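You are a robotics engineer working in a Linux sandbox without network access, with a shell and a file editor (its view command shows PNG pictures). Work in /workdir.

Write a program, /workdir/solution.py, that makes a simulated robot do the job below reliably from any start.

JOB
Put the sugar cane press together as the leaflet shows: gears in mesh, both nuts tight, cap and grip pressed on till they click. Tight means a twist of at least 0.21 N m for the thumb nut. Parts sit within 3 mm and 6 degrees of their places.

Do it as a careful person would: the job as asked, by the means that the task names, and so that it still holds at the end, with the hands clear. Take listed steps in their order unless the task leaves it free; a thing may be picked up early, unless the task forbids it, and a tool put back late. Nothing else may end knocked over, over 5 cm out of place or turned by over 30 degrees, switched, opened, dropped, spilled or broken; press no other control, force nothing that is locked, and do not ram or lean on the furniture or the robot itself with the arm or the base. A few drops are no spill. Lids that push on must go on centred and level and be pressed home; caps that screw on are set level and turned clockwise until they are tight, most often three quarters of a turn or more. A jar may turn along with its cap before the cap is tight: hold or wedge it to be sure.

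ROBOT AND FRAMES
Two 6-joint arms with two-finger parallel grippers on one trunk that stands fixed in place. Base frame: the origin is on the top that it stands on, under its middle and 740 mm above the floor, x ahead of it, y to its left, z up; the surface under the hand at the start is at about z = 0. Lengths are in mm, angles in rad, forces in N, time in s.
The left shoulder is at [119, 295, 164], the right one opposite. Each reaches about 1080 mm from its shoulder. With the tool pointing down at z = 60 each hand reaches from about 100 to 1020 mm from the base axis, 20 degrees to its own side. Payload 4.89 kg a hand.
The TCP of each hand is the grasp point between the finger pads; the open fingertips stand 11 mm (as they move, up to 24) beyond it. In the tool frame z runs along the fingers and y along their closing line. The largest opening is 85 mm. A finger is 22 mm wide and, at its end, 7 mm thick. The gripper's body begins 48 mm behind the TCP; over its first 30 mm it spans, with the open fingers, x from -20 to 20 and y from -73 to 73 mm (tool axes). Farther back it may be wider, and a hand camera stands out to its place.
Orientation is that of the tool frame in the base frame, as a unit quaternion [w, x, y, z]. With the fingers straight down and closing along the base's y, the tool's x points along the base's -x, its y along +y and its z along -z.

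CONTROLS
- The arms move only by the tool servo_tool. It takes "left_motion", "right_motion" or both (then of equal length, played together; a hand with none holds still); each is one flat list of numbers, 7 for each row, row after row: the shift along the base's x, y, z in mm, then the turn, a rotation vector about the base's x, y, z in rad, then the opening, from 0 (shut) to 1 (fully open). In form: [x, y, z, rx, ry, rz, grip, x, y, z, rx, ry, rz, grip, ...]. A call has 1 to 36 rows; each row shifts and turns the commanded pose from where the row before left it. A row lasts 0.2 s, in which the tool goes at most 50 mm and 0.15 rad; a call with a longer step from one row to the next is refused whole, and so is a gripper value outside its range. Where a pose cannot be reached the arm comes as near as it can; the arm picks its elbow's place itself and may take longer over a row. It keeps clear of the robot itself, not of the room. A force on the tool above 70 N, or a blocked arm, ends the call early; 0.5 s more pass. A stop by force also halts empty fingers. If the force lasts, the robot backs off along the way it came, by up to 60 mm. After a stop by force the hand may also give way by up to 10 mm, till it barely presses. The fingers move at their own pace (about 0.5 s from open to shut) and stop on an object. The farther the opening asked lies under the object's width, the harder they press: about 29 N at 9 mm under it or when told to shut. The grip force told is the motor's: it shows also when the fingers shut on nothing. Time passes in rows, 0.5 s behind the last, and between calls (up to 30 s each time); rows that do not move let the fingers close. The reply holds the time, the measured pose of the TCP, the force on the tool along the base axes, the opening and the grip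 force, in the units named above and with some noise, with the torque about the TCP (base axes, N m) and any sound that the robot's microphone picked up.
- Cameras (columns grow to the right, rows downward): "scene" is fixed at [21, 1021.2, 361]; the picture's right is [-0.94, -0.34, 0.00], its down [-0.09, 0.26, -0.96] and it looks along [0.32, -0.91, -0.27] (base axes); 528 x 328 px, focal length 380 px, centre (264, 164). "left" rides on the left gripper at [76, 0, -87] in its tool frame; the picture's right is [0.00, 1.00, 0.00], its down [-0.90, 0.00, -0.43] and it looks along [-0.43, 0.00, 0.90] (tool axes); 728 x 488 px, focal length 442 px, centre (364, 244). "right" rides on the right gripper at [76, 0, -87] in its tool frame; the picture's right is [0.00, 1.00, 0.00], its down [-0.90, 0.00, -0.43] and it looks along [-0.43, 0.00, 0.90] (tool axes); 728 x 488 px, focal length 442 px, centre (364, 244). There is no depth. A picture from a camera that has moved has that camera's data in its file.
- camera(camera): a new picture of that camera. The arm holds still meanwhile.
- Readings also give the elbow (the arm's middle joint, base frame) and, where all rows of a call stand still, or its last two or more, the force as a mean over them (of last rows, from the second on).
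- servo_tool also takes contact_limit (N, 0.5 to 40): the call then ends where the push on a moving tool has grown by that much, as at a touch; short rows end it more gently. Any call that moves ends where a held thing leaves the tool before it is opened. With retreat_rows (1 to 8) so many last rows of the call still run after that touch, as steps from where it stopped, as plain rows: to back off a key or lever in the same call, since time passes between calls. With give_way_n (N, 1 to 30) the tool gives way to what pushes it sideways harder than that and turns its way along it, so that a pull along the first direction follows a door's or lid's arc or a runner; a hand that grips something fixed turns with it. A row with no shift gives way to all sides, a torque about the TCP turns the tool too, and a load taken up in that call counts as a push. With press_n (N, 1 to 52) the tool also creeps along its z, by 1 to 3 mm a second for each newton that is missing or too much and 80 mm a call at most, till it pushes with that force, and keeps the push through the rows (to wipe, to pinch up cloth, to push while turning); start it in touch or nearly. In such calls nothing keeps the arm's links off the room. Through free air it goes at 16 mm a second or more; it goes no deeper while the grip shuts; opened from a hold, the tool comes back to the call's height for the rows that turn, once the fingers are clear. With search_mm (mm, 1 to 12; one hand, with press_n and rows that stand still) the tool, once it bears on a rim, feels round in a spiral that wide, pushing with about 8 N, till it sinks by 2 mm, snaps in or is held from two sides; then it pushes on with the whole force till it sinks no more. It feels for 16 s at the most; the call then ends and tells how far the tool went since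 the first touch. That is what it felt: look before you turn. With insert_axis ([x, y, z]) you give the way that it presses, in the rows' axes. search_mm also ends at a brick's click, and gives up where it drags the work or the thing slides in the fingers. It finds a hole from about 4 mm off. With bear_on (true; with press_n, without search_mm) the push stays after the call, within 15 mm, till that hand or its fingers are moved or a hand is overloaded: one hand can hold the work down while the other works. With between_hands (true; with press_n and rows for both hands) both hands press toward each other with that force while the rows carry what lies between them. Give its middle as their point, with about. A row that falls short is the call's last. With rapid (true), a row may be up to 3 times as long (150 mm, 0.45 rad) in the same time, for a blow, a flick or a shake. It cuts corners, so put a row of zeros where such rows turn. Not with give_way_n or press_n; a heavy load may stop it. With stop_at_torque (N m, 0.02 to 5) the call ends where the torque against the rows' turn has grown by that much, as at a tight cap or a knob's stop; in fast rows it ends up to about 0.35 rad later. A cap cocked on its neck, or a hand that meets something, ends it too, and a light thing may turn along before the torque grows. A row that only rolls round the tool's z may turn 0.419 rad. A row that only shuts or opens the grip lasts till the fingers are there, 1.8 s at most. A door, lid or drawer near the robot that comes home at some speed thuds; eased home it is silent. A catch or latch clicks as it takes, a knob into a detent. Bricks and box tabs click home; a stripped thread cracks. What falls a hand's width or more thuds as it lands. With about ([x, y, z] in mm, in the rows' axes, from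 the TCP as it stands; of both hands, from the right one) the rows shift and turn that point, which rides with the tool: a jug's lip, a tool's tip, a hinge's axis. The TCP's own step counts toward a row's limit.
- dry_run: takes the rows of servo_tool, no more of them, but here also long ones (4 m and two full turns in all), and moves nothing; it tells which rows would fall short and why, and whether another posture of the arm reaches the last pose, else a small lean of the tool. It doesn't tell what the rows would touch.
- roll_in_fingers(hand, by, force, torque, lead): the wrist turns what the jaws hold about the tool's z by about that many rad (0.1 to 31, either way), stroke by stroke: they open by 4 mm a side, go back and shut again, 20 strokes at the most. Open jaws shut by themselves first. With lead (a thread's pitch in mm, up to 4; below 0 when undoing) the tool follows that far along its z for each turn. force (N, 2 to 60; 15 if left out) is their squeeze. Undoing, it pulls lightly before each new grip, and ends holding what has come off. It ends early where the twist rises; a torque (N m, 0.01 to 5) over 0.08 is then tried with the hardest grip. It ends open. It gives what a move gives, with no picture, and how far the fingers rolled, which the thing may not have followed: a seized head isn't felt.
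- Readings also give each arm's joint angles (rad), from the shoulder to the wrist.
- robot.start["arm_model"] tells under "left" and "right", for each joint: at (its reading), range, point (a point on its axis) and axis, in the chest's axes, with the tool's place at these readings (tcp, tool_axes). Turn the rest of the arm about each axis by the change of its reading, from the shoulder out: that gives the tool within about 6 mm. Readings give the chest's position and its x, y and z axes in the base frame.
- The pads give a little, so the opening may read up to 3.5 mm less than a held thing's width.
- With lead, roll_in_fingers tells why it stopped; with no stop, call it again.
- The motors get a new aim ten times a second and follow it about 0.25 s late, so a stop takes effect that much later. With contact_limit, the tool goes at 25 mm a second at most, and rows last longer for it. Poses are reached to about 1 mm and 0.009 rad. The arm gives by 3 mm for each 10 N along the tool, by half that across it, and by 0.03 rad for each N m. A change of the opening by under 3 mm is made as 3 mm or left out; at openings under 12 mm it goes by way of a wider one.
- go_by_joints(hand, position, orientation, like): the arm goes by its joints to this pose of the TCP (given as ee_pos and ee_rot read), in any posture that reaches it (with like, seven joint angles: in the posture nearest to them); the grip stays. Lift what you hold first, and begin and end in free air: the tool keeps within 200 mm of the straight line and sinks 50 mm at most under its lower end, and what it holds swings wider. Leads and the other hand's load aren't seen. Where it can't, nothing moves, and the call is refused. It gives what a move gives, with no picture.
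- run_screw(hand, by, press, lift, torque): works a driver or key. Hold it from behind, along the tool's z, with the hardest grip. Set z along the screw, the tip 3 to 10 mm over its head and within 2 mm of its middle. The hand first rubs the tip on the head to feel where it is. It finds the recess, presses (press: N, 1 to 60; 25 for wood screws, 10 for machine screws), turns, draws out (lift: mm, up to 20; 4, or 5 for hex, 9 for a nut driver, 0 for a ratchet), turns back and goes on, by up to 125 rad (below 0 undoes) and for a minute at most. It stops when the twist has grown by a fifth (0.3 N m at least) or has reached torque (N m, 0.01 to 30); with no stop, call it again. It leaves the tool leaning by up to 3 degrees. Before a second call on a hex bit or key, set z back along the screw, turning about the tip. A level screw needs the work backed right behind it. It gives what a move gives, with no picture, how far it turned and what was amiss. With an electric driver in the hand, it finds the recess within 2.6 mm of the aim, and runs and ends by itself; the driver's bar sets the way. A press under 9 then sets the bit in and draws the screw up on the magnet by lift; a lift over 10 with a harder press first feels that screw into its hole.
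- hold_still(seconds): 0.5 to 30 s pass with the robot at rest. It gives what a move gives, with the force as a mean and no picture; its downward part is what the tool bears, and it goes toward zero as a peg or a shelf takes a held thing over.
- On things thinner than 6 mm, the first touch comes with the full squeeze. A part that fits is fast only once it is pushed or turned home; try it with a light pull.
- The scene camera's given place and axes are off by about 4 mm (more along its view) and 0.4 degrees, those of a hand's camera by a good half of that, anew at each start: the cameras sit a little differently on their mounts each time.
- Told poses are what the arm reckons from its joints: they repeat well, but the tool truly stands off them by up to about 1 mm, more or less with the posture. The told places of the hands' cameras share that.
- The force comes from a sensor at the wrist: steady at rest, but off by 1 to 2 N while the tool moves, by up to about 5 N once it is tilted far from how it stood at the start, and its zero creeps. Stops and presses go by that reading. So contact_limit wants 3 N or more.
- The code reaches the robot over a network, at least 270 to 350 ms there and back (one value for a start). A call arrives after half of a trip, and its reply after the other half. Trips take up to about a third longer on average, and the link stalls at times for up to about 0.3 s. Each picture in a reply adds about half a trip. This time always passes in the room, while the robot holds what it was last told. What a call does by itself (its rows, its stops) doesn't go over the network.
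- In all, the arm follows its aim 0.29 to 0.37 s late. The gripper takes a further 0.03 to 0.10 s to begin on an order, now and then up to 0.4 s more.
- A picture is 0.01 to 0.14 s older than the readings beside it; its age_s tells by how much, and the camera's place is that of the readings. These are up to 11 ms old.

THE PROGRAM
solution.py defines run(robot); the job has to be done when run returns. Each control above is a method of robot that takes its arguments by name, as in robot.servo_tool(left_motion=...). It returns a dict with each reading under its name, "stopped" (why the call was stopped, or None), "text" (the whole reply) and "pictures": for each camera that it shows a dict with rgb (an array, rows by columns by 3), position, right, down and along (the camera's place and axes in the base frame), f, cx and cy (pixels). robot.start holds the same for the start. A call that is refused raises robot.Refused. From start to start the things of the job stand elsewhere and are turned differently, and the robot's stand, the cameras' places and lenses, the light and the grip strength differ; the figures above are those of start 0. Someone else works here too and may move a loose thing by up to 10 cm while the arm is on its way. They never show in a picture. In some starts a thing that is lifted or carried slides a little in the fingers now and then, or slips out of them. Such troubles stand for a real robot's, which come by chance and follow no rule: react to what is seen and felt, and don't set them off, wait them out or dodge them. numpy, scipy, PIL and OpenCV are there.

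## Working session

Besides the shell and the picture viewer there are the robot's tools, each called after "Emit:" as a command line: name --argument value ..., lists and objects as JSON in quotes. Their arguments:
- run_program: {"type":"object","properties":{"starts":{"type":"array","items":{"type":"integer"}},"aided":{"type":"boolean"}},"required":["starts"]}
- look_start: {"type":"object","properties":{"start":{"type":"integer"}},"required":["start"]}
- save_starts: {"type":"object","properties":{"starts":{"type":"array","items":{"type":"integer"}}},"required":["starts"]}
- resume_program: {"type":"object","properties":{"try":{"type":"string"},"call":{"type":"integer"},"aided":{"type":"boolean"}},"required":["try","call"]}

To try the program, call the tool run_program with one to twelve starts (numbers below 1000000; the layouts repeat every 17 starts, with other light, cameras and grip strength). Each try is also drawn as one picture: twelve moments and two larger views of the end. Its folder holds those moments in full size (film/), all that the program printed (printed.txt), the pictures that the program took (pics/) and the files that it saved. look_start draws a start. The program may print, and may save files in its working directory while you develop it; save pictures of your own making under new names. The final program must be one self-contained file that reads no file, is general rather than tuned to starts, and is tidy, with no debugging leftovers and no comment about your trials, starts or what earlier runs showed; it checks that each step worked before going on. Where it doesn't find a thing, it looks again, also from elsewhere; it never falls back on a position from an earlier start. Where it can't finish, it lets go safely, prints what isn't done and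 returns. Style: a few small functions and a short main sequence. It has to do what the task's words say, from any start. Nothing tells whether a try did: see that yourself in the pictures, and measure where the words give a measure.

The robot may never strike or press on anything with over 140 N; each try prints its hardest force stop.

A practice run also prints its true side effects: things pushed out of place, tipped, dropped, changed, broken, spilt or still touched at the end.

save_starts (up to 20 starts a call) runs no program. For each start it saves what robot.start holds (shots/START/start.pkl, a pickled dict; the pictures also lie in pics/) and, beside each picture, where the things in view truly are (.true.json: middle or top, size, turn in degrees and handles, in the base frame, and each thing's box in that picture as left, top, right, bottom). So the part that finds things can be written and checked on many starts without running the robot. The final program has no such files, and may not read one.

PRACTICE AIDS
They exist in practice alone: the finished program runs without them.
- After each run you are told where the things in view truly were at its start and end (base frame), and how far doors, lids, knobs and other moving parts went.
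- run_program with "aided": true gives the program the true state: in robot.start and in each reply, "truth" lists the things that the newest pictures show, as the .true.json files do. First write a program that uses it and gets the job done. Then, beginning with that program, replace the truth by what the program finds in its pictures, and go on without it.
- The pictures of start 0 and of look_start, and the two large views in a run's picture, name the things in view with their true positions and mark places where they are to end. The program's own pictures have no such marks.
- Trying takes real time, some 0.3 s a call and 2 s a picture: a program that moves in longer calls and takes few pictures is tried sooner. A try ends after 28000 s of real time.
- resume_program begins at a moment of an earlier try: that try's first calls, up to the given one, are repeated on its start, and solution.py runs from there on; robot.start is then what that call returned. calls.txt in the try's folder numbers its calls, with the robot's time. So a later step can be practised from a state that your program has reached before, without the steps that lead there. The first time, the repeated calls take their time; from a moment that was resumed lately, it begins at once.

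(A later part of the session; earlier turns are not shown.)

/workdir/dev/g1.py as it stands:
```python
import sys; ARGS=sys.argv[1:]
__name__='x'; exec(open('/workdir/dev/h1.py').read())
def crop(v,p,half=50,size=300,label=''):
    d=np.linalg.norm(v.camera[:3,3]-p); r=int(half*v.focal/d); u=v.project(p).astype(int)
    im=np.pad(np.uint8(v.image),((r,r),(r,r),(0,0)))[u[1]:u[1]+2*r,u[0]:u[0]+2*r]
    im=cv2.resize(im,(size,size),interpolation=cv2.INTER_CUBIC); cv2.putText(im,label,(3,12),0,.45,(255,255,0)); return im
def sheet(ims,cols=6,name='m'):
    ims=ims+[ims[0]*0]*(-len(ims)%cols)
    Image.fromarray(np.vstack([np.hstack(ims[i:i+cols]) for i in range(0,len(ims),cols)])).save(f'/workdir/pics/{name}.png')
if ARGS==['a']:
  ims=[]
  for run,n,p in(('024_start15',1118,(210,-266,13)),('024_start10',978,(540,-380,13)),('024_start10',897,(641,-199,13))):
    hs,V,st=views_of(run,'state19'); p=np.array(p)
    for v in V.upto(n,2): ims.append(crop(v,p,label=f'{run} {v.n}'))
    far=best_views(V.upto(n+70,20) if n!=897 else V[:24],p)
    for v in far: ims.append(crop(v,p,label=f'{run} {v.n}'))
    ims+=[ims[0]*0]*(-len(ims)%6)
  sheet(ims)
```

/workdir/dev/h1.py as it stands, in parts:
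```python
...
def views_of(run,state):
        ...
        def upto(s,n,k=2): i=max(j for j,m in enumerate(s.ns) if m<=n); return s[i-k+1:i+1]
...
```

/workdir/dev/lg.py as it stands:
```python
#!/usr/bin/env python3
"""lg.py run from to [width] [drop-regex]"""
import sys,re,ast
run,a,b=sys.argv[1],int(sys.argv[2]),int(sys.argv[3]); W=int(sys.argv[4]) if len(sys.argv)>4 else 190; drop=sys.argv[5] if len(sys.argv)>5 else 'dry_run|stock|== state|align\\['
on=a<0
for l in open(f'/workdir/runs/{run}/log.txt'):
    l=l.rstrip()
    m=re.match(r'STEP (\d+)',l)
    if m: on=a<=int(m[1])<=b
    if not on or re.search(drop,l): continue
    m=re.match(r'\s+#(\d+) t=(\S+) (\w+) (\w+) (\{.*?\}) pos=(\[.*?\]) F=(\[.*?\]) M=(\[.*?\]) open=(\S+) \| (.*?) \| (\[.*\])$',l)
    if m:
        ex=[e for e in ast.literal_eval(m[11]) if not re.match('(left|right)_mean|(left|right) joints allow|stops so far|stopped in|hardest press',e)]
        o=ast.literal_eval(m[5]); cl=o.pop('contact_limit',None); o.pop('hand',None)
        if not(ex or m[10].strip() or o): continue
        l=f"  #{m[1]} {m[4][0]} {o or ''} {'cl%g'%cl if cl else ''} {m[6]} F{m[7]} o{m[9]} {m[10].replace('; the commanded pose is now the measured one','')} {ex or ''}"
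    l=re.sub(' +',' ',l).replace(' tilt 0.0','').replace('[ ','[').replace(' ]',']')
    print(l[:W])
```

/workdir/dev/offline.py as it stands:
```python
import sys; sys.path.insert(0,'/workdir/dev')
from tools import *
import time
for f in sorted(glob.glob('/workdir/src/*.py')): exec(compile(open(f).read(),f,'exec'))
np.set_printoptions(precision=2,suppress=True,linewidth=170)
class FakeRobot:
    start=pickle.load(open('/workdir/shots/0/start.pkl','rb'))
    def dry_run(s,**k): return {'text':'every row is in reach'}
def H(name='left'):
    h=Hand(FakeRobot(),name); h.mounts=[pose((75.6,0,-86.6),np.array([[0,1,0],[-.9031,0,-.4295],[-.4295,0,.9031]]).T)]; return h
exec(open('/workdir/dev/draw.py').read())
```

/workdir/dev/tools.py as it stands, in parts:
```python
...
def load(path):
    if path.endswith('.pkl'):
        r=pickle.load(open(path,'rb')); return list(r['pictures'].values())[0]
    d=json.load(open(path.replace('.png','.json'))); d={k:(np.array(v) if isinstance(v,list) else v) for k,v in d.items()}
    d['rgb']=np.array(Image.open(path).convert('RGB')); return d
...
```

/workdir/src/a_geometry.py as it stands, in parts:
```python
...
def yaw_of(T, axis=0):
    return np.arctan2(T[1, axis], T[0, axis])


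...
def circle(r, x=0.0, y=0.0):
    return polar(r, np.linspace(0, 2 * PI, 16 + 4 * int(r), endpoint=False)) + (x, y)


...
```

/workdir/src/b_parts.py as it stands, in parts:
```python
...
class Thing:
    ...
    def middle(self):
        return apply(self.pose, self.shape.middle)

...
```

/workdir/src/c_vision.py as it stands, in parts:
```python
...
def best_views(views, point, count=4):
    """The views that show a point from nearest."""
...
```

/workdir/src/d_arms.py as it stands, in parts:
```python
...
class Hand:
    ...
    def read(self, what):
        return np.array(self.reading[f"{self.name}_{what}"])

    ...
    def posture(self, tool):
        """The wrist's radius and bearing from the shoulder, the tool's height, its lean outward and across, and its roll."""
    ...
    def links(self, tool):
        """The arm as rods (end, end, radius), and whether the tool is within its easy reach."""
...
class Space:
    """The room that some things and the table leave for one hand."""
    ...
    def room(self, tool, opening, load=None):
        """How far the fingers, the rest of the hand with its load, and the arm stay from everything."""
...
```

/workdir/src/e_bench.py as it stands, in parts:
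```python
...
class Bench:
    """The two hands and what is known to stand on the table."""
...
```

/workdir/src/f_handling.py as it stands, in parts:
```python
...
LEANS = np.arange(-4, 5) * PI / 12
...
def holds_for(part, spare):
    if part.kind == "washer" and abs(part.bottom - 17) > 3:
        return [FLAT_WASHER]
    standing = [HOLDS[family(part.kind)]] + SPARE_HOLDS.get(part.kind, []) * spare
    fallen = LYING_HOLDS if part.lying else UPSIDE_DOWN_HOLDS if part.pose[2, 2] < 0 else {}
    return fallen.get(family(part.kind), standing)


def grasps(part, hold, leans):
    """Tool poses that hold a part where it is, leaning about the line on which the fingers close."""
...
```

View /workdir/pics/m.png

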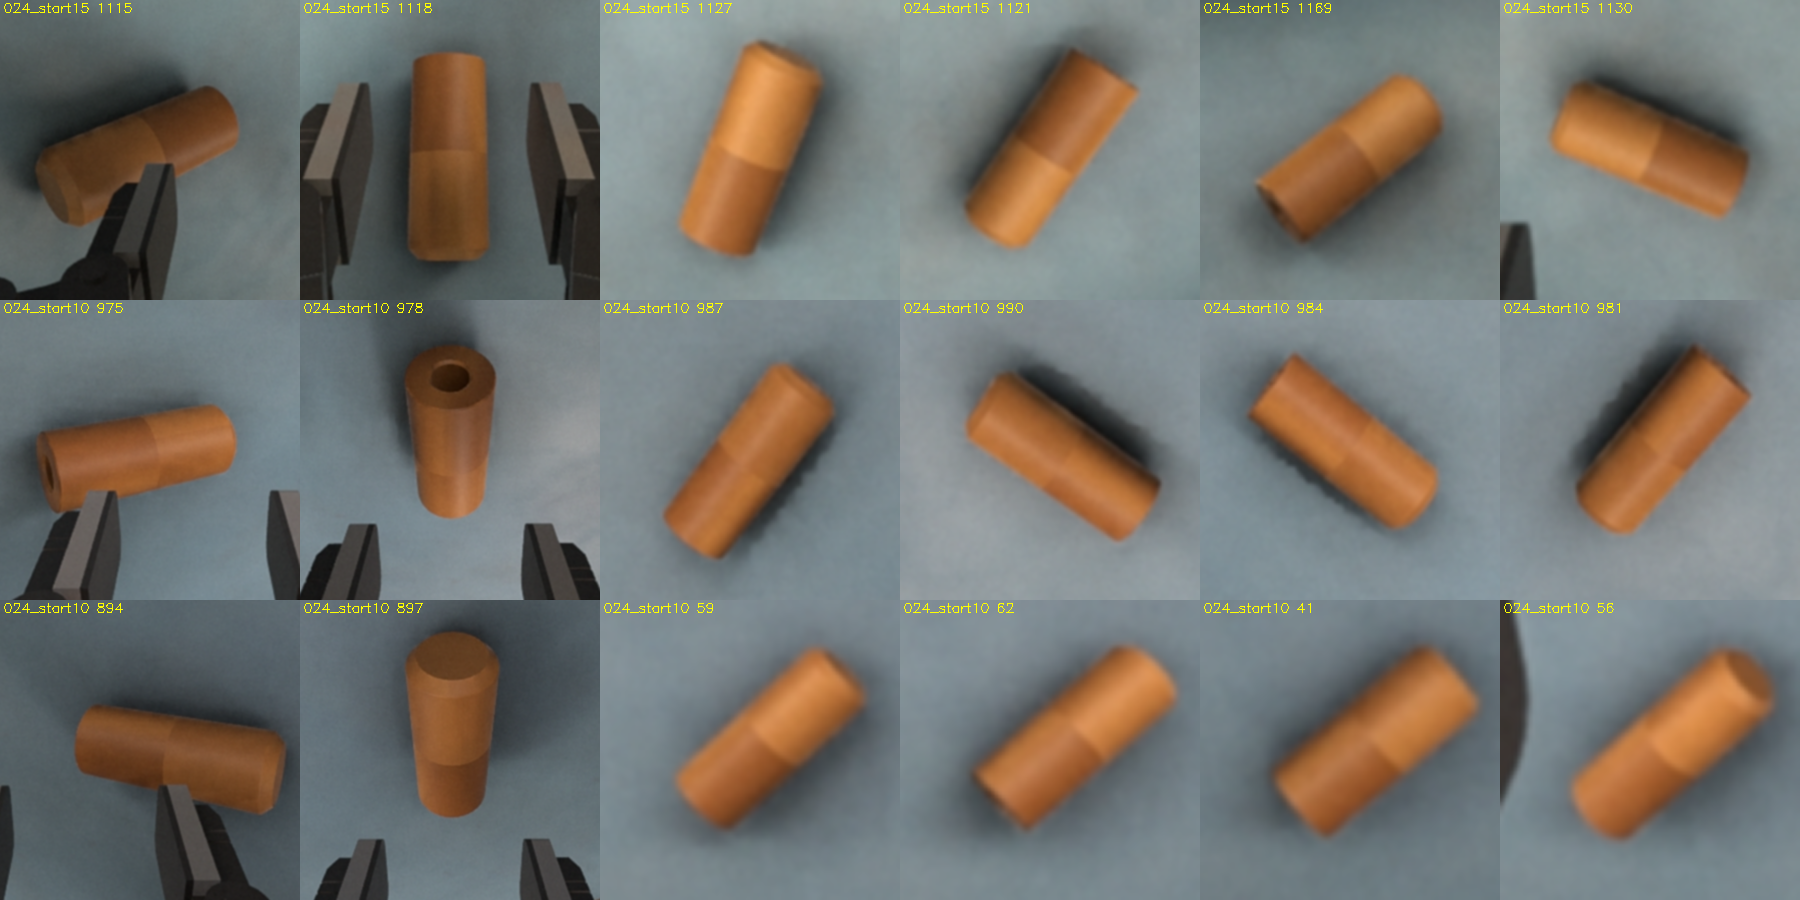

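```bash
cd /workdir; python3 dev/lg.py 024_start8 9 9 200 '== state|plan: none' | head -48; echo; python3 dev/lg.py 024_start12 3 3 260 '== state' | head -24; grep -c dry_run runs/024_start12/log.txt
```

```text
STEP 9 bushing 48.0
 #484 plan left bushing mid [311.82 53.01 7.] yaw 0.0 from [357.2 -1.21 32.07 0.29 0.41 -0.5] room [7.42 20.88 inf] to [374.24 -3.14 151.07] [-0.18 0.47 -1.71] room [7.45 25. inf] 254cpu
 #491 examine bushing mid [311.8 53.42 7.] yaw 0.0 moved [-0.03 0.41 0.] 0deg clear 0.67 true [312.0, 53.0, 7.0] yaw 84.0 tilt 0
 #503 load moved [1. -0.01 1.73] 0.0deg
 #504 l cl6 [373.6, -3.9, 183.3] F[0.6, -0.9, 1.3] o28.1 touch 
 #505 l cl8 [374.1, -3.4, 183.3] F[0.4, -1.6, 0.9] o28.1 touch 
 #506 l cl8 [374.1, -4.0, 182.9] F[0.4, -0.8, 0.8] o28.1 touch 
 #507 l cl8 [373.9, -3.1, 182.3] F[0.8, -0.8, 0.4] o28.1 touch 
 #508 l cl8 [374.1, -3.3, 181.8] F[0.4, -1.0, 0.3] o28.1 touch 
 #509 l cl8 [374.1, -3.7, 181.3] F[-0.3, -1.6, 0.3] o28.1 touch 
 #510 l cl8 [373.0, -4.6, 179.9] F[0.4, -1.7, 0.7] o28.1 touch 
 #511 l cl4 [372.7, -5.0, 179.5] F[1.0, -1.0, 1.0] o28.1 touch 
 #513 l cl6 [374.1, -4.0, 175.9] F[0.9, -0.4, -0.1] o28.1 touch 
 #514 l cl8 [374.2, -4.3, 173.6] F[0.6, -0.7, 1.0] o28.1 touch 
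 #515 l cl8 [374.2, -4.2, 173.6] F[1.1, -0.9, 1.0] o28.1 touch 
 #516 l cl8 [374.2, -4.2, 173.6] F[0.8, -0.9, 0.9] o28.1 touch 
 #517 l cl8 [374.2, -4.2, 173.6] F[1.0, -1.0, 1.2] o28.1 touch 
 #518 l cl8 [374.2, -4.2, 173.5] F[0.8, -0.9, 1.3] o28.1 touch 
 #519 l cl8 [374.2, -4.2, 173.6] F[0.9, -0.8, 1.2] o28.1 touch 
 #520 l cl4 [374.0, -4.5, 173.5] F[0.8, -0.4, 1.1] o28.1 touch 
 #522 l cl6 [373.8, -4.1, 173.9] F[0.8, -1.6, 1.3] o28.1 touch 
 #523 l cl8 [373.7, -4.5, 173.8] F[0.9, -0.4, 1.1] o28.1 touch 
 #524 l cl8 [373.8, -4.6, 173.8] F[0.5, -1.0, 1.1] o28.1 touch 
 #525 l cl8 [374.2, -5.2, 173.7] F[0.8, -0.4, 1.2] o28.1 touch 
 #526 l cl8 [374.0, -4.8, 173.6] F[1.0, -1.0, 1.0] o28.1 touch 
 #527 l cl8 [373.9, -4.7, 173.5] F[1.1, -0.8, 1.1] o28.1 touch 
 #528 l cl8 [374.0, -5.2, 173.4] F[1.3, -1.2, 1.0] o28.1 touch 
 #529 l cl4 [373.9, -5.5, 173.4] F[1.2, -1.0, 0.7] o28.1 touch 
 #531 l cl6 [373.3, -4.1, 173.5] F[0.7, -1.4, 1.3] o28.1 touch 
 #532 l cl8 [373.4, -4.1, 173.5] F[0.4, -0.7, 0.8] o28.1 touch 
 #533 l cl8 [373.2, -4.1, 173.5] F[0.6, -1.2, 1.0] o28.1 touch 
 #534 l cl8 [373.4, -4.1, 173.5] F[0.8, -0.8, 1.2] o28.1 touch 
 #535 l cl8 [373.3, -4.2, 173.5] F[0.8, -1.0, 1.0] o28.1 touch 
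 #536 l cl8 [373.3, -4.2, 173.5] F[0.4, -0.4, 0.7] o28.1 touch 
 #537 l cl8 [373.3, -4.1, 173.5] F[0.3, -0.7, 1.0] o28.1 touch 
 #538 l cl4 [373.2, -4.5, 173.4] F[0.6, -0.3, 0.8] o28.1 touch 
 #540 l cl6 [373.0, -3.6, 173.4] F[-0.1, -1.8, 1.2] o28.1 touch 
 #541 l cl8 [373.1, -3.8, 173.4] F[0.2, -0.9, 1.2] o28.1 touch 
 #542 l cl8 [373.0, -4.0, 173.4] F[0.3, -0.8, 1.2] o28.1 touch 
 #543 l cl8 [373.2, -4.2, 173.4] F[0.9, -1.3, 1.3] o28.1 touch 
 #544 l cl8 [373.7, -4.4, 173.3] F[0.9, -1.3, 1.7] o28.1 touch 
 #545 l cl8 [373.8, -4.8, 173.2] F[1.1, -1.0, 1.6] o28.1 touch 
 #546 l cl8 [373.7, -4.7, 173.2] F[0.9, -1.0, 1.7] o28.1 touch 
 #547 l cl4 [373.2, -5.1, 173.3] F[0.8, -1.0, 1.4] o28.1 touch 
 #549 load moved [-3.87 0. -2.65] 12.5deg
 #550 l cl6 [372.9, -5.9, 172.3] F[0.0, -1.5, 0.1] o28.1 touch 
 #551 l cl8 [371.3, -7.1, 171.5] F[-0.9, -2.1, 0.4] o28.1 touch 
 #552 l cl8 [370.0, -8.8, 168.9] F[0.3, -2.1, 0.2] o28.1 touch 

STEP 3 side roller 48
 plan: none [] 144cpu
 plan: none [] 144cpu
 plan: none ['side roller mid [629.4 290.58 22.78] yaw 17.2 tilt 90.0'] 144cpu
 plan: none ['side roller mid [629.4 290.58 22.78] yaw 17.2 tilt 90.0'] 144cpu
 plan: none ['side roller mid [629.4 290.58 22.78] yaw 17.2 tilt 90.0'] 145cpu
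 plan: none ['side roller mid [629.4 290.58 22.78] yaw 17.2 tilt 90.0'] 145cpu
Trying again: there is no room to take the side roller.
 #330 take_stock roller 22 views 110s
 truth {('drive roller', (380.0, 50.0, 99.0), 66.0, 0), ('side roller', (628.0, 291.0, 23.0), 107.0, 90), ('side roller', (380.0, 98.0, 90.0), -166.0, 0)}
 plan: none [] 257cpu
 plan: none [] 257cpu
 plan: none ['side roller mid [628.91 291.22 22.78] yaw 16.8 tilt 90.0'] 257cpu
 plan: none ['side roller mid [628.91 291.22 22.78] yaw 16.8 tilt 90.0'] 258cpu
 plan: none ['side roller mid [628.91 291.22 22.78] yaw 16.8 tilt 90.0'] 258cpu
 plan: none ['side roller mid [628.91 291.22 22.78] yaw 16.8 tilt 90.0'] 258cpu
Trying again: there is no room to take the side roller.
 #396 take_stock roller 26 views 98s
 truth {('drive roller', (380.0, 50.0, 99.0), 66.0, 0), ('side roller', (628.0, 291.0, 23.0), 107.0, 90), ('side roller', (380.0, 98.0, 90.0), -166.0, 0)}
 plan: none [] 357cpu
 plan: none [] 357cpu
 plan: none ['side roller mid [628.83 291.09 22.78] yaw 16.8 tilt 90.0'] 357cpu
 plan: none ['side roller mid [628.83 291.09 22.78] yaw 16.8 tilt 90.0'] 358cpu
 plan: none ['side roller mid [628.83 291.09 22.78] yaw 16.8 tilt 90.0'] 358cpu
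45
```

```bash
cd /workdir; grep -E '#(49[2-9]|50[0-4]) ' runs/024_start8/log.txt | cut -c1-130; python3 dev/lg.py 024_start8 9 9 200 '== state|plan: none| cl[468] ' | sed -n 5,40p; python3 - <<'E'
import sys; sys.argv=['x']
exec(open('/workdir/dev/g1.py').read())
hs,V,st=views_of('024_start8','state9'); ims=[]
for n in (491,503,549):
    for v in V.upto(n,1):
        ims.append(cv2.resize(np.uint8(v.image),(600,402)))
ns=[n for n in V.ns if 549<n<800]; print(ns[:60])
sheet(ims,3)
E
```

```text
   #492 t=968.9 servo_tool left {} pos=[303.6, 55.1, 60.3] F=[-0.2, -0.3, 1.6] M=[0.08, 0.06, 0.05] open=44.8 |  | ["left joints a
   #493 t=971.2 servo_tool left {'contact_limit': 8} pos=[304.1, 56.3, 32.4] F=[0.2, 0.2, 0.7] M=[-0.01, 0.04, 0.0] open=44.8 |  |
   #494 t=972.7 servo_tool left {'contact_limit': 8} pos=[304.1, 54.9, 32.5] F=[0.1, 0.9, 1.0] M=[-0.08, 0.06, -0.04] open=44.8 | 
   #495 t=974.2 servo_tool left {'contact_limit': 8} pos=[305.1, 55.8, 31.5] F=[-0.2, 0.2, 1.0] M=[0.01, 0.0, 0.01] open=44.8 |  |
   #496 t=975.6 servo_tool left {'contact_limit': 8} pos=[303.5, 55.2, 32.4] F=[0.3, 0.1, 0.5] M=[0.01, 0.04, -0.01] open=44.8 |  
   #497 t=977.1 servo_tool left {'contact_limit': 8} pos=[304.2, 56.1, 32.5] F=[0.1, -0.3, 0.3] M=[0.04, 0.01, 0.03] open=44.8 |  
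   #498 t=978.5 servo_tool left {'contact_limit': 8} pos=[304.7, 54.9, 31.3] F=[0.0, 0.2, 0.5] M=[-0.01, 0.01, 0.0] open=44.8 |  |
   #499 t=980.0 servo_tool left {'contact_limit': 8} pos=[304.2, 55.8, 32.2] F=[0.4, 0.1, 0.3] M=[0.01, 0.05, -0.02] open=44.8 |  
   #500 t=981.9 servo_tool left {} pos=[304.2, 55.7, 32.2] F=[0.2, 0.0, 0.7] M=[0.04, 0.06, 0.01] open=28.4 |  | ['left_mean force
   #502 t=986.6 servo_tool left {} pos=[374.3, -2.7, 194.2] F=[0.9, -0.7, 0.1] M=[0.07, 0.14, 0.09] open=28.1 |  | ["left joints a
  #503 load moved [ 1.   -0.01  1.73] 0.0deg
   #504 t=989.6 servo_tool left {'contact_limit': 6} pos=[373.6, -3.9, 183.3] F=[0.6, -0.9, 1.3] M=[0.07, 0.15, 0.09] open=28.1 | 
 #504 l cl6 [373.6, -3.9, 183.3] F[0.6, -0.9, 1.3] o28.1 touch 
 #505 l cl8 [374.1, -3.4, 183.3] F[0.4, -1.6, 0.9] o28.1 touch 
 #506 l cl8 [374.1, -4.0, 182.9] F[0.4, -0.8, 0.8] o28.1 touch 
 #507 l cl8 [373.9, -3.1, 182.3] F[0.8, -0.8, 0.4] o28.1 touch 
 #508 l cl8 [374.1, -3.3, 181.8] F[0.4, -1.0, 0.3] o28.1 touch 
 #509 l cl8 [374.1, -3.7, 181.3] F[-0.3, -1.6, 0.3] o28.1 touch 
 #510 l cl8 [373.0, -4.6, 179.9] F[0.4, -1.7, 0.7] o28.1 touch 
 #511 l cl4 [372.7, -5.0, 179.5] F[1.0, -1.0, 1.0] o28.1 touch 
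 #513 l cl6 [374.1, -4.0, 175.9] F[0.9, -0.4, -0.1] o28.1 touch 
 #514 l cl8 [374.2, -4.3, 173.6] F[0.6, -0.7, 1.0] o28.1 touch 
 #515 l cl8 [374.2, -4.2, 173.6] F[1.1, -0.9, 1.0] o28.1 touch 
 #516 l cl8 [374.2, -4.2, 173.6] F[0.8, -0.9, 0.9] o28.1 touch 
 #517 l cl8 [374.2, -4.2, 173.6] F[1.0, -1.0, 1.2] o28.1 touch 
 #518 l cl8 [374.2, -4.2, 173.5] F[0.8, -0.9, 1.3] o28.1 touch 
 #519 l cl8 [374.2, -4.2, 173.6] F[0.9, -0.8, 1.2] o28.1 touch 
 #520 l cl4 [374.0, -4.5, 173.5] F[0.8, -0.4, 1.1] o28.1 touch 
 #522 l cl6 [373.8, -4.1, 173.9] F[0.8, -1.6, 1.3] o28.1 touch 
 #523 l cl8 [373.7, -4.5, 173.8] F[0.9, -0.4, 1.1] o28.1 touch 
 #524 l cl8 [373.8, -4.6, 173.8] F[0.5, -1.0, 1.1] o28.1 touch 
 #525 l cl8 [374.2, -5.2, 173.7] F[0.8, -0.4, 1.2] o28.1 touch 
 #526 l cl8 [374.0, -4.8, 173.6] F[1.0, -1.0, 1.0] o28.1 touch 
 #527 l cl8 [373.9, -4.7, 173.5] F[1.1, -0.8, 1.1] o28.1 touch 
 #528 l cl8 [374.0, -5.2, 173.4] F[1.3, -1.2, 1.0] o28.1 touch 
 #529 l cl4 [373.9, -5.5, 173.4] F[1.2, -1.0, 0.7] o28.1 touch 
 #531 l cl6 [373.3, -4.1, 173.5] F[0.7, -1.4, 1.3] o28.1 touch 
 #532 l cl8 [373.4, -4.1, 173.5] F[0.4, -0.7, 0.8] o28.1 touch 
 #533 l cl8 [373.2, -4.1, 173.5] F[0.6, -1.2, 1.0] o28.1 touch 
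 #534 l cl8 [373.4, -4.1, 173.5] F[0.8, -0.8, 1.2] o28.1 touch 
 #535 l cl8 [373.3, -4.2, 173.5] F[0.8, -1.0, 1.0] o28.1 touch 
 #536 l cl8 [373.3, -4.2, 173.5] F[0.4, -0.4, 0.7] o28.1 touch 
 #537 l cl8 [373.3, -4.1, 173.5] F[0.3, -0.7, 1.0] o28.1 touch 
 #538 l cl4 [373.2, -4.5, 173.4] F[0.6, -0.3, 0.8] o28.1 touch 
 #540 l cl6 [373.0, -3.6, 173.4] F[-0.1, -1.8, 1.2] o28.1 touch 
 #541 l cl8 [373.1, -3.8, 173.4] F[0.2, -0.9, 1.2] o28.1 touch 
 #542 l cl8 [373.0, -4.0, 173.4] F[0.3, -0.8, 1.2] o28.1 touch 
 #543 l cl8 [373.2, -4.2, 173.4] F[0.9, -1.3, 1.3] o28.1 touch 
[620, 623, 626, 629, 633, 636, 639, 642, 645, 648, 651, 654, 660, 663, 666, 669, 672, 675, 678, 681, 689, 692, 700, 703, 706, 709, 713, 716, 719, 722, 725, 728, 731, 734, 740, 743, 746, 749, 752, 755, 758, 761, 769, 772, 780, 783, 786, 789, 793, 796, 799]
```

View /workdir/pics/m.png

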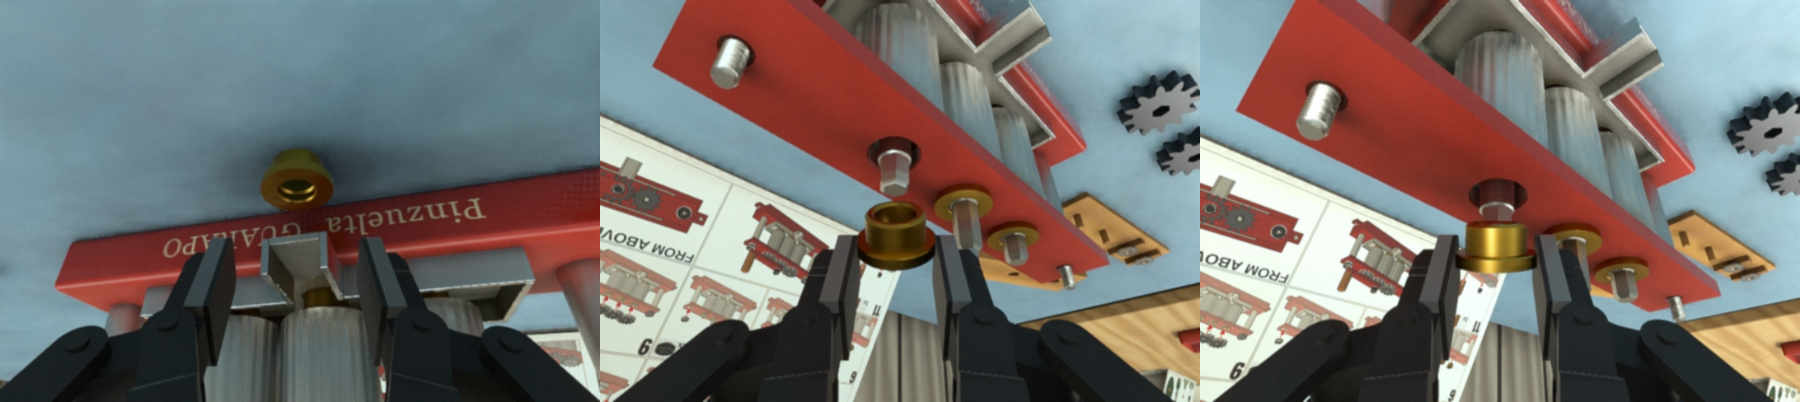

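```bash
cd /workdir; python3 dev/lg.py 024_start8 9 9 200 '== state|plan: none' | grep -v ' cl[468] ' | sed -n 5,32p;  python3 dev/lg.py 024_start13 16 16 200 '== state|plan: none'; python3 dev/lg.py 024_start14 12 13 200 '== state|plan: none'; python3 dev/lg.py 024_start15 6 6 200 '== state|plan: none' | head -8
```

```text
 #549 load moved [-3.87 0. -2.65] 12.5deg
Trying again: the bushing does not go onto its place.
 #615 let go bushing mid [313.28 54.64 39.28] yaw 0.2 tilt 0.6
 #681 take_stock bushing 20 views 77s
 new bushing mid [379.8 98.59 136.05] yaw 180.0 tilt 180.0 true [380.0, 98.0, 126.0] yaw 8.0 tilt 0
 gone bushing mid [311.8 53.42 7.] yaw 0.0
 truth {('bronze bushing', (330.0, 34.0, 12.0), -12.0, 68), ('bronze bushing', (380.0, 50.0, 126.0), -150.0, 0), ('bronze bushing', (380.0, 98.0, 126.0), 8.0, 0)}
 #684 plan left bushing mid [379.8 98.59 136.05] yaw 180.0 tilt 180.0 from [408.8 -0.67 160.39 0.16 -0.2 1.22] room [4.54 25. inf] to [511.34 187.11 31.35] [0.26 -0.01 0.35] room [16.02 25. 48.17] 348
 #692 examine bushing mid [379.91 98.83 136.23] yaw 180.0 tilt 180.0 moved [0.12 0.24 0.18] 0deg clear 0.46 true [380.0, 98.0, 126.0] yaw 8.0 tilt 0
Trying again: the fingers missed the bushing.
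 #761 take_stock bushing 20 views 89s
 truth {('bronze bushing', (330.0, 34.0, 12.0), -12.0, 68), ('bronze bushing', (380.0, 50.0, 126.0), -150.0, 0), ('bronze bushing', (381.0, 98.0, 126.0), 7.0, 0)}
 #764 plan left bushing mid [380.63 98.48 136.29] yaw 180.0 tilt 180.0 from [475.75 -0.65 160.64 -0.1 -0.24 -0.87] room [4.77 21.55 inf] to [519.22 185. 31.35] [-0.24 -0.11 -0.18] room [16.02 25. inf]
 #772 examine bushing mid [380.67 98.64 136.6] yaw 180.0 tilt 180.0 moved [0.04 0.16 0.31] 0deg clear 0.48 true [381.0, 98.0, 126.0] yaw 7.0 tilt 0
Trying again: the fingers missed the bushing.
 #841 take_stock bushing 20 views 76s
 truth {('bronze bushing', (330.0, 34.0, 12.0), -12.0, 68), ('bronze bushing', (380.0, 98.0, 126.0), 7.0, 0), ('bronze bushing', (380.0, 50.0, 126.0), -150.0, 0)}
 #844 plan left bushing mid [379.87 98.92 135.89] yaw 180.0 tilt 180.0 from [423.71 -0.65 160.24 0.1 -0.24 -1.64] room [4.47 25. inf] to [519.08 183.91 31.35] [-0.25 -0.05 0.04] room [16.02 25. inf] 5
 #852 examine bushing mid [379.95 99.01 136.35] yaw 180.0 tilt 180.0 moved [0.08 0.09 0.45] 0deg clear 0.49 true [380.0, 98.0, 126.0] yaw 7.0 tilt 0
Trying again: the fingers missed the bushing.
 #926 take_stock bushing 20 views 65s
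 truth {('bronze bushing', (330.0, 34.0, 12.0), -12.0, 68), ('bronze bushing', (380.0, 98.0, 126.0), 7.0, 0), ('bronze bushing', (380.0, 50.0, 126.0), -150.0, 0)}
 #929 plan left bushing mid [379.78 98.86 136.3] yaw 180.0 tilt 180.0 from [389.03 -0.74 160.65 0.25 -0.08 0.64] room [4.52 25. inf] to [511.34 187.11 31.35] [0.26 -0.01 0.35] room [16.02 25. 48.17] 6
 #937 examine bushing mid [379.62 98.88 136.41] yaw 180.0 tilt 180.0 moved [-0.16 0.02 0.1] 0deg clear 0.45 true [380.0, 98.0, 126.0] yaw 7.0 tilt 0
Trying again: the fingers missed the bushing.
 #1007 take_stock bushing 20 views 76s
 truth {('bronze bushing', (330.0, 34.0, 12.0), -12.0, 68), ('bronze bushing', (380.0, 98.0, 126.0), 6.0, 0), ('bronze bushing', (380.0, 50.0, 126.0), -150.0, 0)}
 #1010 plan left bushing mid [379.76 98.72 136.34] yaw 180.0 tilt 180.0 from [502.97 -0.88 160.69 -0.2 0.16 0.94] room [4.57 24.53 inf] to [519.22 185. 31.35] [-0.24 -0.11 -0.18] room [16.02 25. inf] 
STEP 16 gear 0
 #898 plan left gear mid [170.09 290.67 7.] yaw 14.3 from [293.09 -0.72 25.62 -0.49 -0.09 0.25] room [5.46 25. inf] to [381.39 -56.06 158.62] [-0.48 0.14 0.41] room [15.31 25. inf] 560cpu
 #906 locate[see_mate] drive roller mid [379.76 -50.26 99.81] yaw -36.3 moved [-0.04 -0.13 0.81] clear 0.55 true [380.0, -50.0, 99.0] yaw -36.0 tilt 0
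 #914 examine gear mid [169.63 291.15 7.] yaw 14.3 moved [-0.45 0.49 0.] 0deg clear 0.50 true [170.0, 291.0, 7.0] yaw -46.0 tilt 0
 #925 load moved [0.8 0. -1.38] 0.0deg
 #931 entered turn 0 above seat [-0.38 0.3 19.18]
 #935 l cl7 [381.1, -56.1, 159.0] F[-0.2, 0.2, -0.5] o53.5 touch 
 #935 let go gear mid [379.46 -50.01 141.81] yaw -29.8 tilt 0.1
 #944 locate[install] gear mid [379.49 -50.39 143.11] yaw -29.6 moved [-0.26 -0.13 3.11] clear 0.61 true [380.0, -50.0, 140.0] yaw -90.0 tilt 0
Trying again: the gear does not sit in its place.
 #1012 take_stock gear 22 views 64s
 new grip mid [707.9 -705.95 12.47] yaw 0.0 tilt 90.0
 gone grip mid [715.62 -705.98 12.47] yaw 179.5 tilt 90.0
 truth {('gear wheel', (380.0, -50.0, 140.0), -90.0, 0), ('gear wheel', (380.0, -97.0, 140.0), -135.0, 0), ('gear wheel', (380.0, -3.0, 140.0), -15.0, 0)}
STEP 12 nut -118.0
 #603 plan left nut mid [567.57 114.61 7.] yaw 0.0 from [592.58 -0.54 26.87 0. 0. -0.05] room [4.61 25. inf] to [380.45 67.92 157.87] [0. 0. -0.02] room [16.61 25. inf] 239cpu
 #611 examine nut mid [567.81 114.69 7.] yaw 0.0 moved [0.25 0.08 0.] 0deg clear 0.68
 #620 l [379.7, 68.2, 191.5] F[1.4, 1.4, -1.8] o0.0 stopped in row 14 (left hand): the held thing left the tool ['heard=thud, thud']
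Trying again: the nut has slipped out of the fingers.
 #684 take_stock nut 20 views 63s
 new nut mid [611.8 56.51 12.94] yaw 0.0
 truth set()
 #685 plan right nut mid [512.89 -108.6 7.] yaw 0.0 from [549.73 0.6 26.87 0. 0. -0.43] room [4.61 25. inf] to [379.38 67.89 157.87] [0. -0. -0.03] room [16.35 25. inf] 304cpu
 #693 examine nut mid [512.92 -108.34 7.] yaw 0.0 moved [0.02 0.26 0.] 0deg clear 0.65
 #703 load moved [-0. -0. -1.2] 0.0deg
 #706 r cl4 [379.1, 67.6, 165.4] F[0.5, 0.3, -0.2] o27.3 touch 
 #706 entered turn 0 above seat [-0.04 -0.03 8.5]
 #707 r {'by': 31, 'torque': 0.3, 'lead': 2.0} [379.3, 67.8, 160.9] F[-0.6, 0.8, -0.3] o41.2 ['fingers rolled=18.326', 'strokes=7']
 #708 r {'by': 31, 'torque': 0.3, 'lead': 2.0} [379.8, 67.9, 158.1] F[-0.3, 0.8, -1.1] o41.2 ['fingers rolled=15.708', 'strokes=6']
 #709 r {'by': 31, 'torque': 0.3, 'lead': 2.0} [379.7, 67.9, 157.3] F[-0.6, 1.0, -1.3] o41.2 the twist at the wrist rose to the torque asked for ['fingers rolled=3.944', 'strokes=4']
 #709 let go nut mid [379.57 68.02 138.4] yaw 33.9 tilt 0.9
STEP 13 nut 118.0
 #714 plan left nut mid [611.8 56.51 12.94] yaw 0.0 from [606.36 -0.64 34.31 0.21 0.16 -0.41] room [1.95 23.44 inf] to [451.44 172.05 28.37] [0.26 0.01 0.28] room [14.02 25. inf] 308cpu
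 #721 examine nut mid [610.21 56.75 13.17] yaw 0.9 tilt 36.9 moved [-1.59 0.24 0.22] 37deg clear 0.60
Trying again: the nut does not lie as it seemed to.
 #785 take_stock nut 22 views 80s
 new nut mid [613.08 56.96 12.28] yaw 1.4 tilt 55.5
 gone nut mid [610.21 56.75 13.17] yaw 0.9 tilt 36.9
 truth set()
Trying again: there is no room to take the nut.
 #851 take_stock nut 26 views 77s
 new grip mid [479.49 -463.74 12.47] yaw 101.1 tilt 90.0
 gone grip mid [480.88 -470.81 12.47] yaw 101.1 tilt 90.0
 truth set()
 #854 plan left nut mid [612.5 56.97 13.34] yaw 2.6 tilt 55.5 from [577.22 -0.6 32.23 0.32 0.05 -0.61] room [2.03 19.55 inf] to [467.29 172.65 22.43] [-0.52 -0.37 -0.31] room [8.27 25. inf] 475cpu
 #862 examine nut mid [612.61 56.93 13.34] yaw 0.3 tilt 55.5 moved [0.11 -0.04 0.] 2deg clear 0.61
 #871 load moved [0.73 -0. -1.84] 9.7deg
 #873 l cl4 [465.5, 172.0, 26.9] F[1.1, 0.8, -0.2] o27.9 touch 
 #873 let go nut mid [455.58 170.01 11.37] yaw 0.1 tilt 0.3
 #876 plan left nut mid [455. 170. 7.] yaw 0.0 from [467.69 -0.56 26.87 0. 0. -0.01] room [4.61 23.52 inf] to [380.26 -168.08 157.87] [0. 0. -0.08] room [16.61 25. inf] 479cpu
 #884 examine nut mid [456.26 169.5 7.] yaw 0.0 moved [1.26 -0.5 0.] 0deg clear 0.64
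 #897 entered turn 0 above seat [-0.22 -0.3 7.9]
 #898 l {'by': 31, 'torque': 0.3, 'lead': 2.0} [379.7, -168.0, 160.7] F[1.8, 1.0, -1.9] o41.5 ['fingers rolled=18.5', 'strokes=7']
 #899 l {'by': 31, 'torque': 0.3, 'lead': 2.0} [380.0, -167.8, 156.7] F[1.9, 1.2, -1.8] o41.5 ['fingers rolled=15.708', 'strokes=6']
 #900 l {'by': 31, 'torque': 0.3, 'lead': 2.0} [379.9, -168.0, 156.4] F[1.6, 1.3, -2.1] o41.9 the twist at the wrist rose to the torque asked for ['fingers rolled=4.381', 'strokes=4']
 #900 let go nut mid [380.03 -168.19 137.] yaw -47.0 tilt 0.6
STEP 6 plate 0
 #556 plan right plate mid [578.42 -450.99 5.] yaw 77.5 from [519.34 -0.06 23.43 -0. -0. 1.47] room [5.67 25. inf] to [379.24 -49.61 142.43] [0. 0. -0.99] room [21.1 25. inf] 160cpu
 #564 examine plate mid [580.02 -453.71 5.] yaw 77.3 moved [1.6 -2.72 -0.] 0deg clear 0.19 true [528.0, -439.0, 5.0] yaw 77.0 tilt 0
Trying again: the plate does not lie as it seemed to.
 #630 take_stock plate 24 views 118s
 new plate mid [528.05 -438.31 5.] yaw 77.3 true [528.0, -439.0, 5.0] yaw 77.0 tilt 0
 gone plate mid [580.02 -453.71 5.] yaw 77.3
 truth {('top plate', (528.0, -439.0, 5.0), 77.0, 0)}
```

```bash
cd /workdir; cat dev/t5.py; cat >> dev/h1.py <<'E'
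def bench_at(run,state):
    st=pickle.load(open(f'/workdir/runs/{run}/{state}.pkl','rb')); b=Bench(FakeRobot())
    for g in('fixed','built','loose'): setattr(b,g,[Thing(*t) for t in st[g]])
    for h,(c,m,bs,g) in zip(b.hands,st['hands']):
        h.correction,h.mounts,h.base=c,[m],bs
        h.reading=dict(h.reading); h.reading[h.name+'_ee_pos']=[500,430*h.side,410]
    b.use=lambda h:None
    return b,st
E
cat > dev/t6.py <<'E'
__name__='x'; exec(open('/workdir/dev/h1.py').read())
b,st=bench_at('024_start12','state3')
for t in b.fixed[3:]+b.loose: print(t.kind,t.middle,round(np.degrees(yaw_of(t.pose))))
part=[t for t in b.loose if t.kind=='side roller'][0]
hand=b.hands[0]; sp=Space(hand,[t for t in b.things if t is not part])
for hold in holds_for(part,True):
  for tool in grasps(part,hold,LEANS):
    if hand.links(tool)[1]: print(tool[:3,3],tool[:3,2],sp.room(tool,hold.width+7),hand.posture(tool)[5].round(1))
E
python3 dev/t6.py
```

```text
import sys; AR=sys.argv[1:]
exec(open('/workdir/dev/offline.py').read())
def put(h,T):
    h.reading=dict(h.reading); h.reading[h.name+'_ee_pos']=T[:3,3]; h.reading[h.name+'_ee_rot']=np.roll(Rotation.from_matrix(T[:3,:3]).as_quat(),1)
def bench_of(a):
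    b=Bench(FakeRobot()); F,B,L,bases=pickle.load(open(f'/workdir/dev/lay_{a}.pkl','rb'))
    b.fixed,b.built,b.loose=[[Thing(*t) for t in l] for l in (F,B,L)]
    for h,base in zip(b.hands,bases): h.base=base; put(h,at(500,430*h.side,410)@DOWN)
    return b
def fake_pick(b,m): b.loose.remove(m.part); m.hand.load=Thing(m.part.kind,inverse(m.grasp)); LOG.append(f'fetch[{m.hand.name[0]} {m.part.middle[:2].round()} lean {np.degrees(tilt_between(m.part.pose@m.grasp,DOWN)):.0f} o{m.opening-m.hold.width:.0f}->{m.goal[:2,3].round()} tilt {np.degrees(tilt_between(m.goal,np.eye(4))):.0f}]')
def fake_down(b,h,g): b.loose.append(Thing(h.load.kind,g)); h.load=None
pick=fake_pick; set_down=fake_down; carry=check_load=lambda *a:None
for a in AR:
    b=bench_of(a); out=[]; t00=time.time()
    for k,step in enumerate(STEPS):
        LOG=[]; t0=time.time()
        try:
            m=choose(b,step); b.loose.remove(m.part); sp=Space(m.hand,b.things); e=min(sp.ease(m.part.pose@m.grasp,m.opening),sp.ease(at(z=10)@m.goal@m.grasp,m.opening))
            b.built.append(Thing(step.kind,m.goal))
            if LOG or e<1.2 or (m.goal@m.grasp)[2,2]>-.99: out.append(f'{k} {step.kind} {m.hand.name[0]} L{np.degrees(tilt_between(m.goal@m.grasp,DOWN)):.0f} e{e:.1f} {" ".join(LOG)} {time.time()-t0:.0f}s')
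        except Trouble as t:
            out.append(f'{k} !!! {t} {t.place} {LOG}'); b.built.append(Thing(step.kind,step.goals(b.hands[0])[0]))
    print(a,f'{time.time()-t00:.0f}s','base',b.built[0].pose[:2,3]); print('\n'.join('    '+o for o in out),flush=True)
leaflet [868.47  51.79 150.  ] 1
plate [ 613.06 -336.09    5.  ] 63
holder [511.64 367.63  10.  ] 93
rack [393.32 395.45   8.5 ] -91
crank [ 111.85 -120.61   19.75] -139
side roller [629.4  290.58  22.78] 17
gear [305.66 598.56   7.  ] -2
gear [144.91  34.55   7.  ] 4
gear [304.38 379.94   7.  ] -2
washer [394.05 480.58  18.  ] 0
washer [393.72 430.61  18.  ] 0
spacer [392.66 310.63  52.5 ] 0
spacer [393.35 370.56  52.5 ] 0
grip [ 160.17 -259.8    12.47] 7
bushing [230.4    5.98   7.  ] 0
bushing [ 407.24 -425.96    7.  ] 0
bushing [275.35 195.56   7.  ] 0
cap [567.12  30.97   8.  ] 0
nut [500.58  49.3    7.  ] 0
nut [507.61 158.23   7.  ] 0
[608.52 284.11  29.63] [ 0.83  0.26 -0.5 ] [  0.   -16.84 -43.16] -0.3
[610.6  284.75  32.47] [ 0.68  0.21 -0.71] [  0.     0.73 -10.64] -0.3
[613.31 285.59  34.65] [ 0.48  0.15 -0.87] [0.   8.07  inf] -0.3
[616.46 286.57  36.01] [ 0.25  0.08 -0.97] [ 0.  0. inf] -0.3
[619.85 287.62  36.48] [ 0.  0. -1.] [ 0.    0.   33.37] -0.3
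[623.24 288.67  36.01] [-0.25 -0.08 -0.97] [0.   0.   9.77] -0.3
[626.39 289.65  34.65] [-0.48 -0.15 -0.87] [0.   0.   6.56] -0.2
[629.1  290.49  32.47] [-0.68 -0.21 -0.71] [  0.     0.   -14.44] -0.2
[631.18 291.13  29.63] [-0.83 -0.26 -0.5 ] [  0.     8.86 -47.78] -0.1
[609.04 282.41  30.05] [ 0.79  0.38 -0.48] [  0.   -18.72 -47.14] -0.1
[611.34 282.35  32.68] [ 0.62  0.38 -0.68] [  0.     2.94 -14.79] -0.2
[614.22 282.66  34.24] [ 0.41  0.36 -0.84] [ 0.    0.   30.15] -0.3
[617.48 283.3   35.56] [ 0.17  0.32 -0.93] [ 0.    0.   47.31] -0.4
[620.9  284.23  36.01] [-0.08  0.25 -0.97] [ 0.    0.   16.22] -0.4
[624.25 285.4   35.56] [-0.32  0.16 -0.93] [  0.     0.   -18.64] -0.4
[627.3  286.71  34.24] [-0.54  0.07 -0.84] [  0.     0.   -39.94] -0.4
[629.85 288.09  32.68] [-0.73 -0.03 -0.68] [  0.     0.   -28.29] -0.4
[631.71 289.44  30.05] [-0.87 -0.13 -0.48] [  0.     0.   -39.73] -0.4
[612.4  288.52  34.24] [ 0.54 -0.07 -0.84] [ 0.   16.4  35.42] 2.8
[609.85 287.15  32.68] [ 0.73  0.03 -0.68] [  0.    11.2  -17.06] 2.7
[607.99 285.8   30.05] [ 0.87  0.13 -0.48] [  0.     0.   -26.03] 2.7
[631.71 289.44  30.05] [-0.87 -0.13 -0.48] [  0.   -18.72 -39.73] 2.8
[629.85 288.09  32.68] [-0.73 -0.03 -0.68] [  0.     0.   -28.29] 2.8
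[627.3  286.71  34.24] [-0.54  0.07 -0.84] [  0.     0.   -39.94] 2.7
[624.25 285.4   35.56] [-0.32  0.16 -0.93] [  0.     0.   -18.64] 2.7
[620.9  284.23  36.01] [-0.08  0.25 -0.97] [ 0.    0.   16.22] 2.7
[617.48 283.3   35.56] [ 0.17  0.32 -0.93] [ 0.    0.   47.31] 2.7
[607.99 285.8   30.05] [ 0.87  0.13 -0.48] [  0.   -18.72 -26.03] -0.4
[609.85 287.15  32.68] [ 0.73  0.03 -0.68] [  0.     0.   -17.06] -0.4
[612.4  288.52  34.24] [ 0.54 -0.07 -0.84] [ 0.   16.4  35.42] -0.4
[615.45 289.84  35.56] [ 0.32 -0.16 -0.93] [0.  7.4 inf] -0.3
[618.8  291.01  36.01] [ 0.08 -0.25 -0.97] [ 0.  0. inf] -0.2
[622.22 291.94  35.56] [-0.17 -0.32 -0.93] [ 0.    0.   43.09] -0.1
[625.49 292.58  34.24] [-0.41 -0.36 -0.84] [ 0.    0.   38.56] -0.0
[628.36 292.88  32.68] [-0.62 -0.38 -0.68] [ 0.    0.   -2.48] 0.1
[630.66 292.82  30.05] [-0.79 -0.38 -0.48] [  0.     4.08 -39.63] 0.1
[624.75 289.14  29.63] [ 0.83  0.26 -0.5 ] [  0.   -16.84 -49.  ] -0.2
[626.83 289.78  32.47] [ 0.68  0.21 -0.71] [  0.     0.   -10.93] -0.3
[629.54 290.62  34.65] [ 0.48  0.15 -0.87] [ 0.  0. inf] -0.3
[632.7  291.6   36.01] [ 0.25  0.08 -0.97] [ 0.    0.   46.84] -0.3
[636.09 292.65  36.48] [ 0.  0. -1.] [ 0.    0.   22.24] -0.3
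[639.48 293.7   36.01] [-0.25 -0.08 -0.97] [1.96 0.   5.72] -0.3
[642.63 294.68  34.65] [-0.48 -0.15 -0.87] [ 7.44  2.66 14.  ] -0.2
[645.34 295.52  32.47] [-0.68 -0.21 -0.71] [  7.22  13.06 -31.27] -0.2
[647.42 296.16  29.63] [-0.83 -0.26 -0.5 ] [  6.09  21.27 -43.72] -0.1
[625.28 287.44  30.05] [ 0.79  0.38 -0.48] [  0.   -18.72 -47.77] -0.1
[627.58 287.39  32.68] [ 0.62  0.38 -0.68] [ 0.    0.   -6.78] -0.2
[630.45 287.69  34.24] [ 0.41  0.36 -0.84] [ 0.    0.   40.78] -0.3
[633.71 288.33  35.56] [ 0.17  0.32 -0.93] [ 0.    0.   32.67] -0.4
[637.14 289.26  36.01] [-0.08  0.25 -0.97] [0.   0.   1.74] -0.4
[640.49 290.43  35.56] [-0.32  0.16 -0.93] [  5.03   0.   -30.33] -0.4
[643.54 291.74  34.24] [-0.54  0.07 -0.84] [  3.11   0.   -35.18] -0.4
[646.09 293.12  32.68] [-0.73 -0.03 -0.68] [  2.48   0.   -39.12] -0.4
[647.95 294.47  30.05] [-0.87 -0.13 -0.48] [  2.22   0.   -43.31] -0.3
[628.64 293.56  34.24] [ 0.54 -0.07 -0.84] [ 0.    3.76 35.78] 2.8
[626.09 292.18  32.68] [ 0.73  0.03 -0.68] [  0.    10.41 -21.96] 2.7
[624.23 290.83  30.05] [ 0.87  0.13 -0.48] [  0.     0.   -40.34] 2.7
[647.95 294.47  30.05] [-0.87 -0.13 -0.48] [  2.22 -18.72 -43.31] 2.8
[646.09 293.12  32.68] [-0.73 -0.03 -0.68] [  2.48   1.38 -39.12] 2.8
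[643.54 291.74  34.24] [-0.54  0.07 -0.84] [  3.11   0.   -35.18] 2.7
[640.49 290.43  35.56] [-0.32  0.16 -0.93] [  5.03   0.   -30.33] 2.7
[637.14 289.26  36.01] [-0.08  0.25 -0.97] [0.   0.   1.74] 2.7
[633.71 288.33  35.56] [ 0.17  0.32 -0.93] [ 0.    0.   32.67] 2.8
[624.23 290.83  30.05] [ 0.87  0.13 -0.48] [  0.   -18.72 -40.34] -0.4
[626.09 292.18  32.68] [ 0.73  0.03 -0.68] [  0.     0.   -21.96] -0.4
[628.64 293.56  34.24] [ 0.54 -0.07 -0.84] [ 0.    3.76 35.78] -0.3
[631.69 294.87  35.56] [ 0.32 -0.16 -0.93] [ 0.  0. inf] -0.3
[635.04 296.04  36.01] [ 0.08 -0.25 -0.97] [ 0.    0.   51.57] -0.2
[638.46 296.97  35.56] [-0.17 -0.32 -0.93] [ 0.    0.   41.49] -0.1
[641.72 297.61  34.24] [-0.41 -0.36 -0.84] [ 3.11  0.   34.9 ] -0.0
[644.6  297.91  32.68] [-0.62 -0.38 -0.68] [  2.48   8.61 -19.  ] 0.1
[646.9  297.86  30.05] [-0.79 -0.38 -0.48] [  2.22   7.92 -45.29] 0.1
```

```bash
cd /workdir; cat >> dev/g1.py <<'E'
def topview(b,x0,x1,y0,y1,s=3,extra=(),name='m1'):
    im=np.full((int((x1-x0)*s),int((y1-y0)*s),3),255,np.uint8)
    for t in list(b.things)+list(extra):
        P=t.skin; P=P[(P[:,2]<200)]
        for p in P:
            c=int(255*min(1,p[2]/150)); cv2.circle(im,(int((y1-p[1])*s),int((x1-p[0])*s)),1,(c,0,255-c),-1)
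        cv2.putText(im,t.kind,(int((y1-t.middle[1])*s),int((x1-t.middle[0])*s)),0,.5,(0,120,0))
    Image.fromarray(im).save(f'/workdir/pics/{name}.png')
E
python3 - <<'E'
import sys; sys.argv=['x']
exec(open('/workdir/dev/g1.py').read())
hs,V,st=views_of('024_start12','state3'); p=np.array([628,291,23.])
sheet([crop(v,p,150,500,str(v.n)) for v in best_views(V.upto(330,22),p,3)],3)
b,st=bench_at('024_start12','state0'); print([(t.kind,t.middle.round(),round(np.degrees(yaw_of(t.pose)))) for t in b.loose if t.kind in('holder','side roller')])
E
python3 dev/lg.py 024_start12 -1 3 160 '== state|plan: none|dry' | grep -i holder
```

```text
[('holder', array([512., 368.,  10.]), 93), ('side roller', array([584., 435.,  58.]), 0), ('side roller', array([629., 291.,  23.]), 17)]
 stock holder mid [511.64 367.63 10.] yaw 92.9
```

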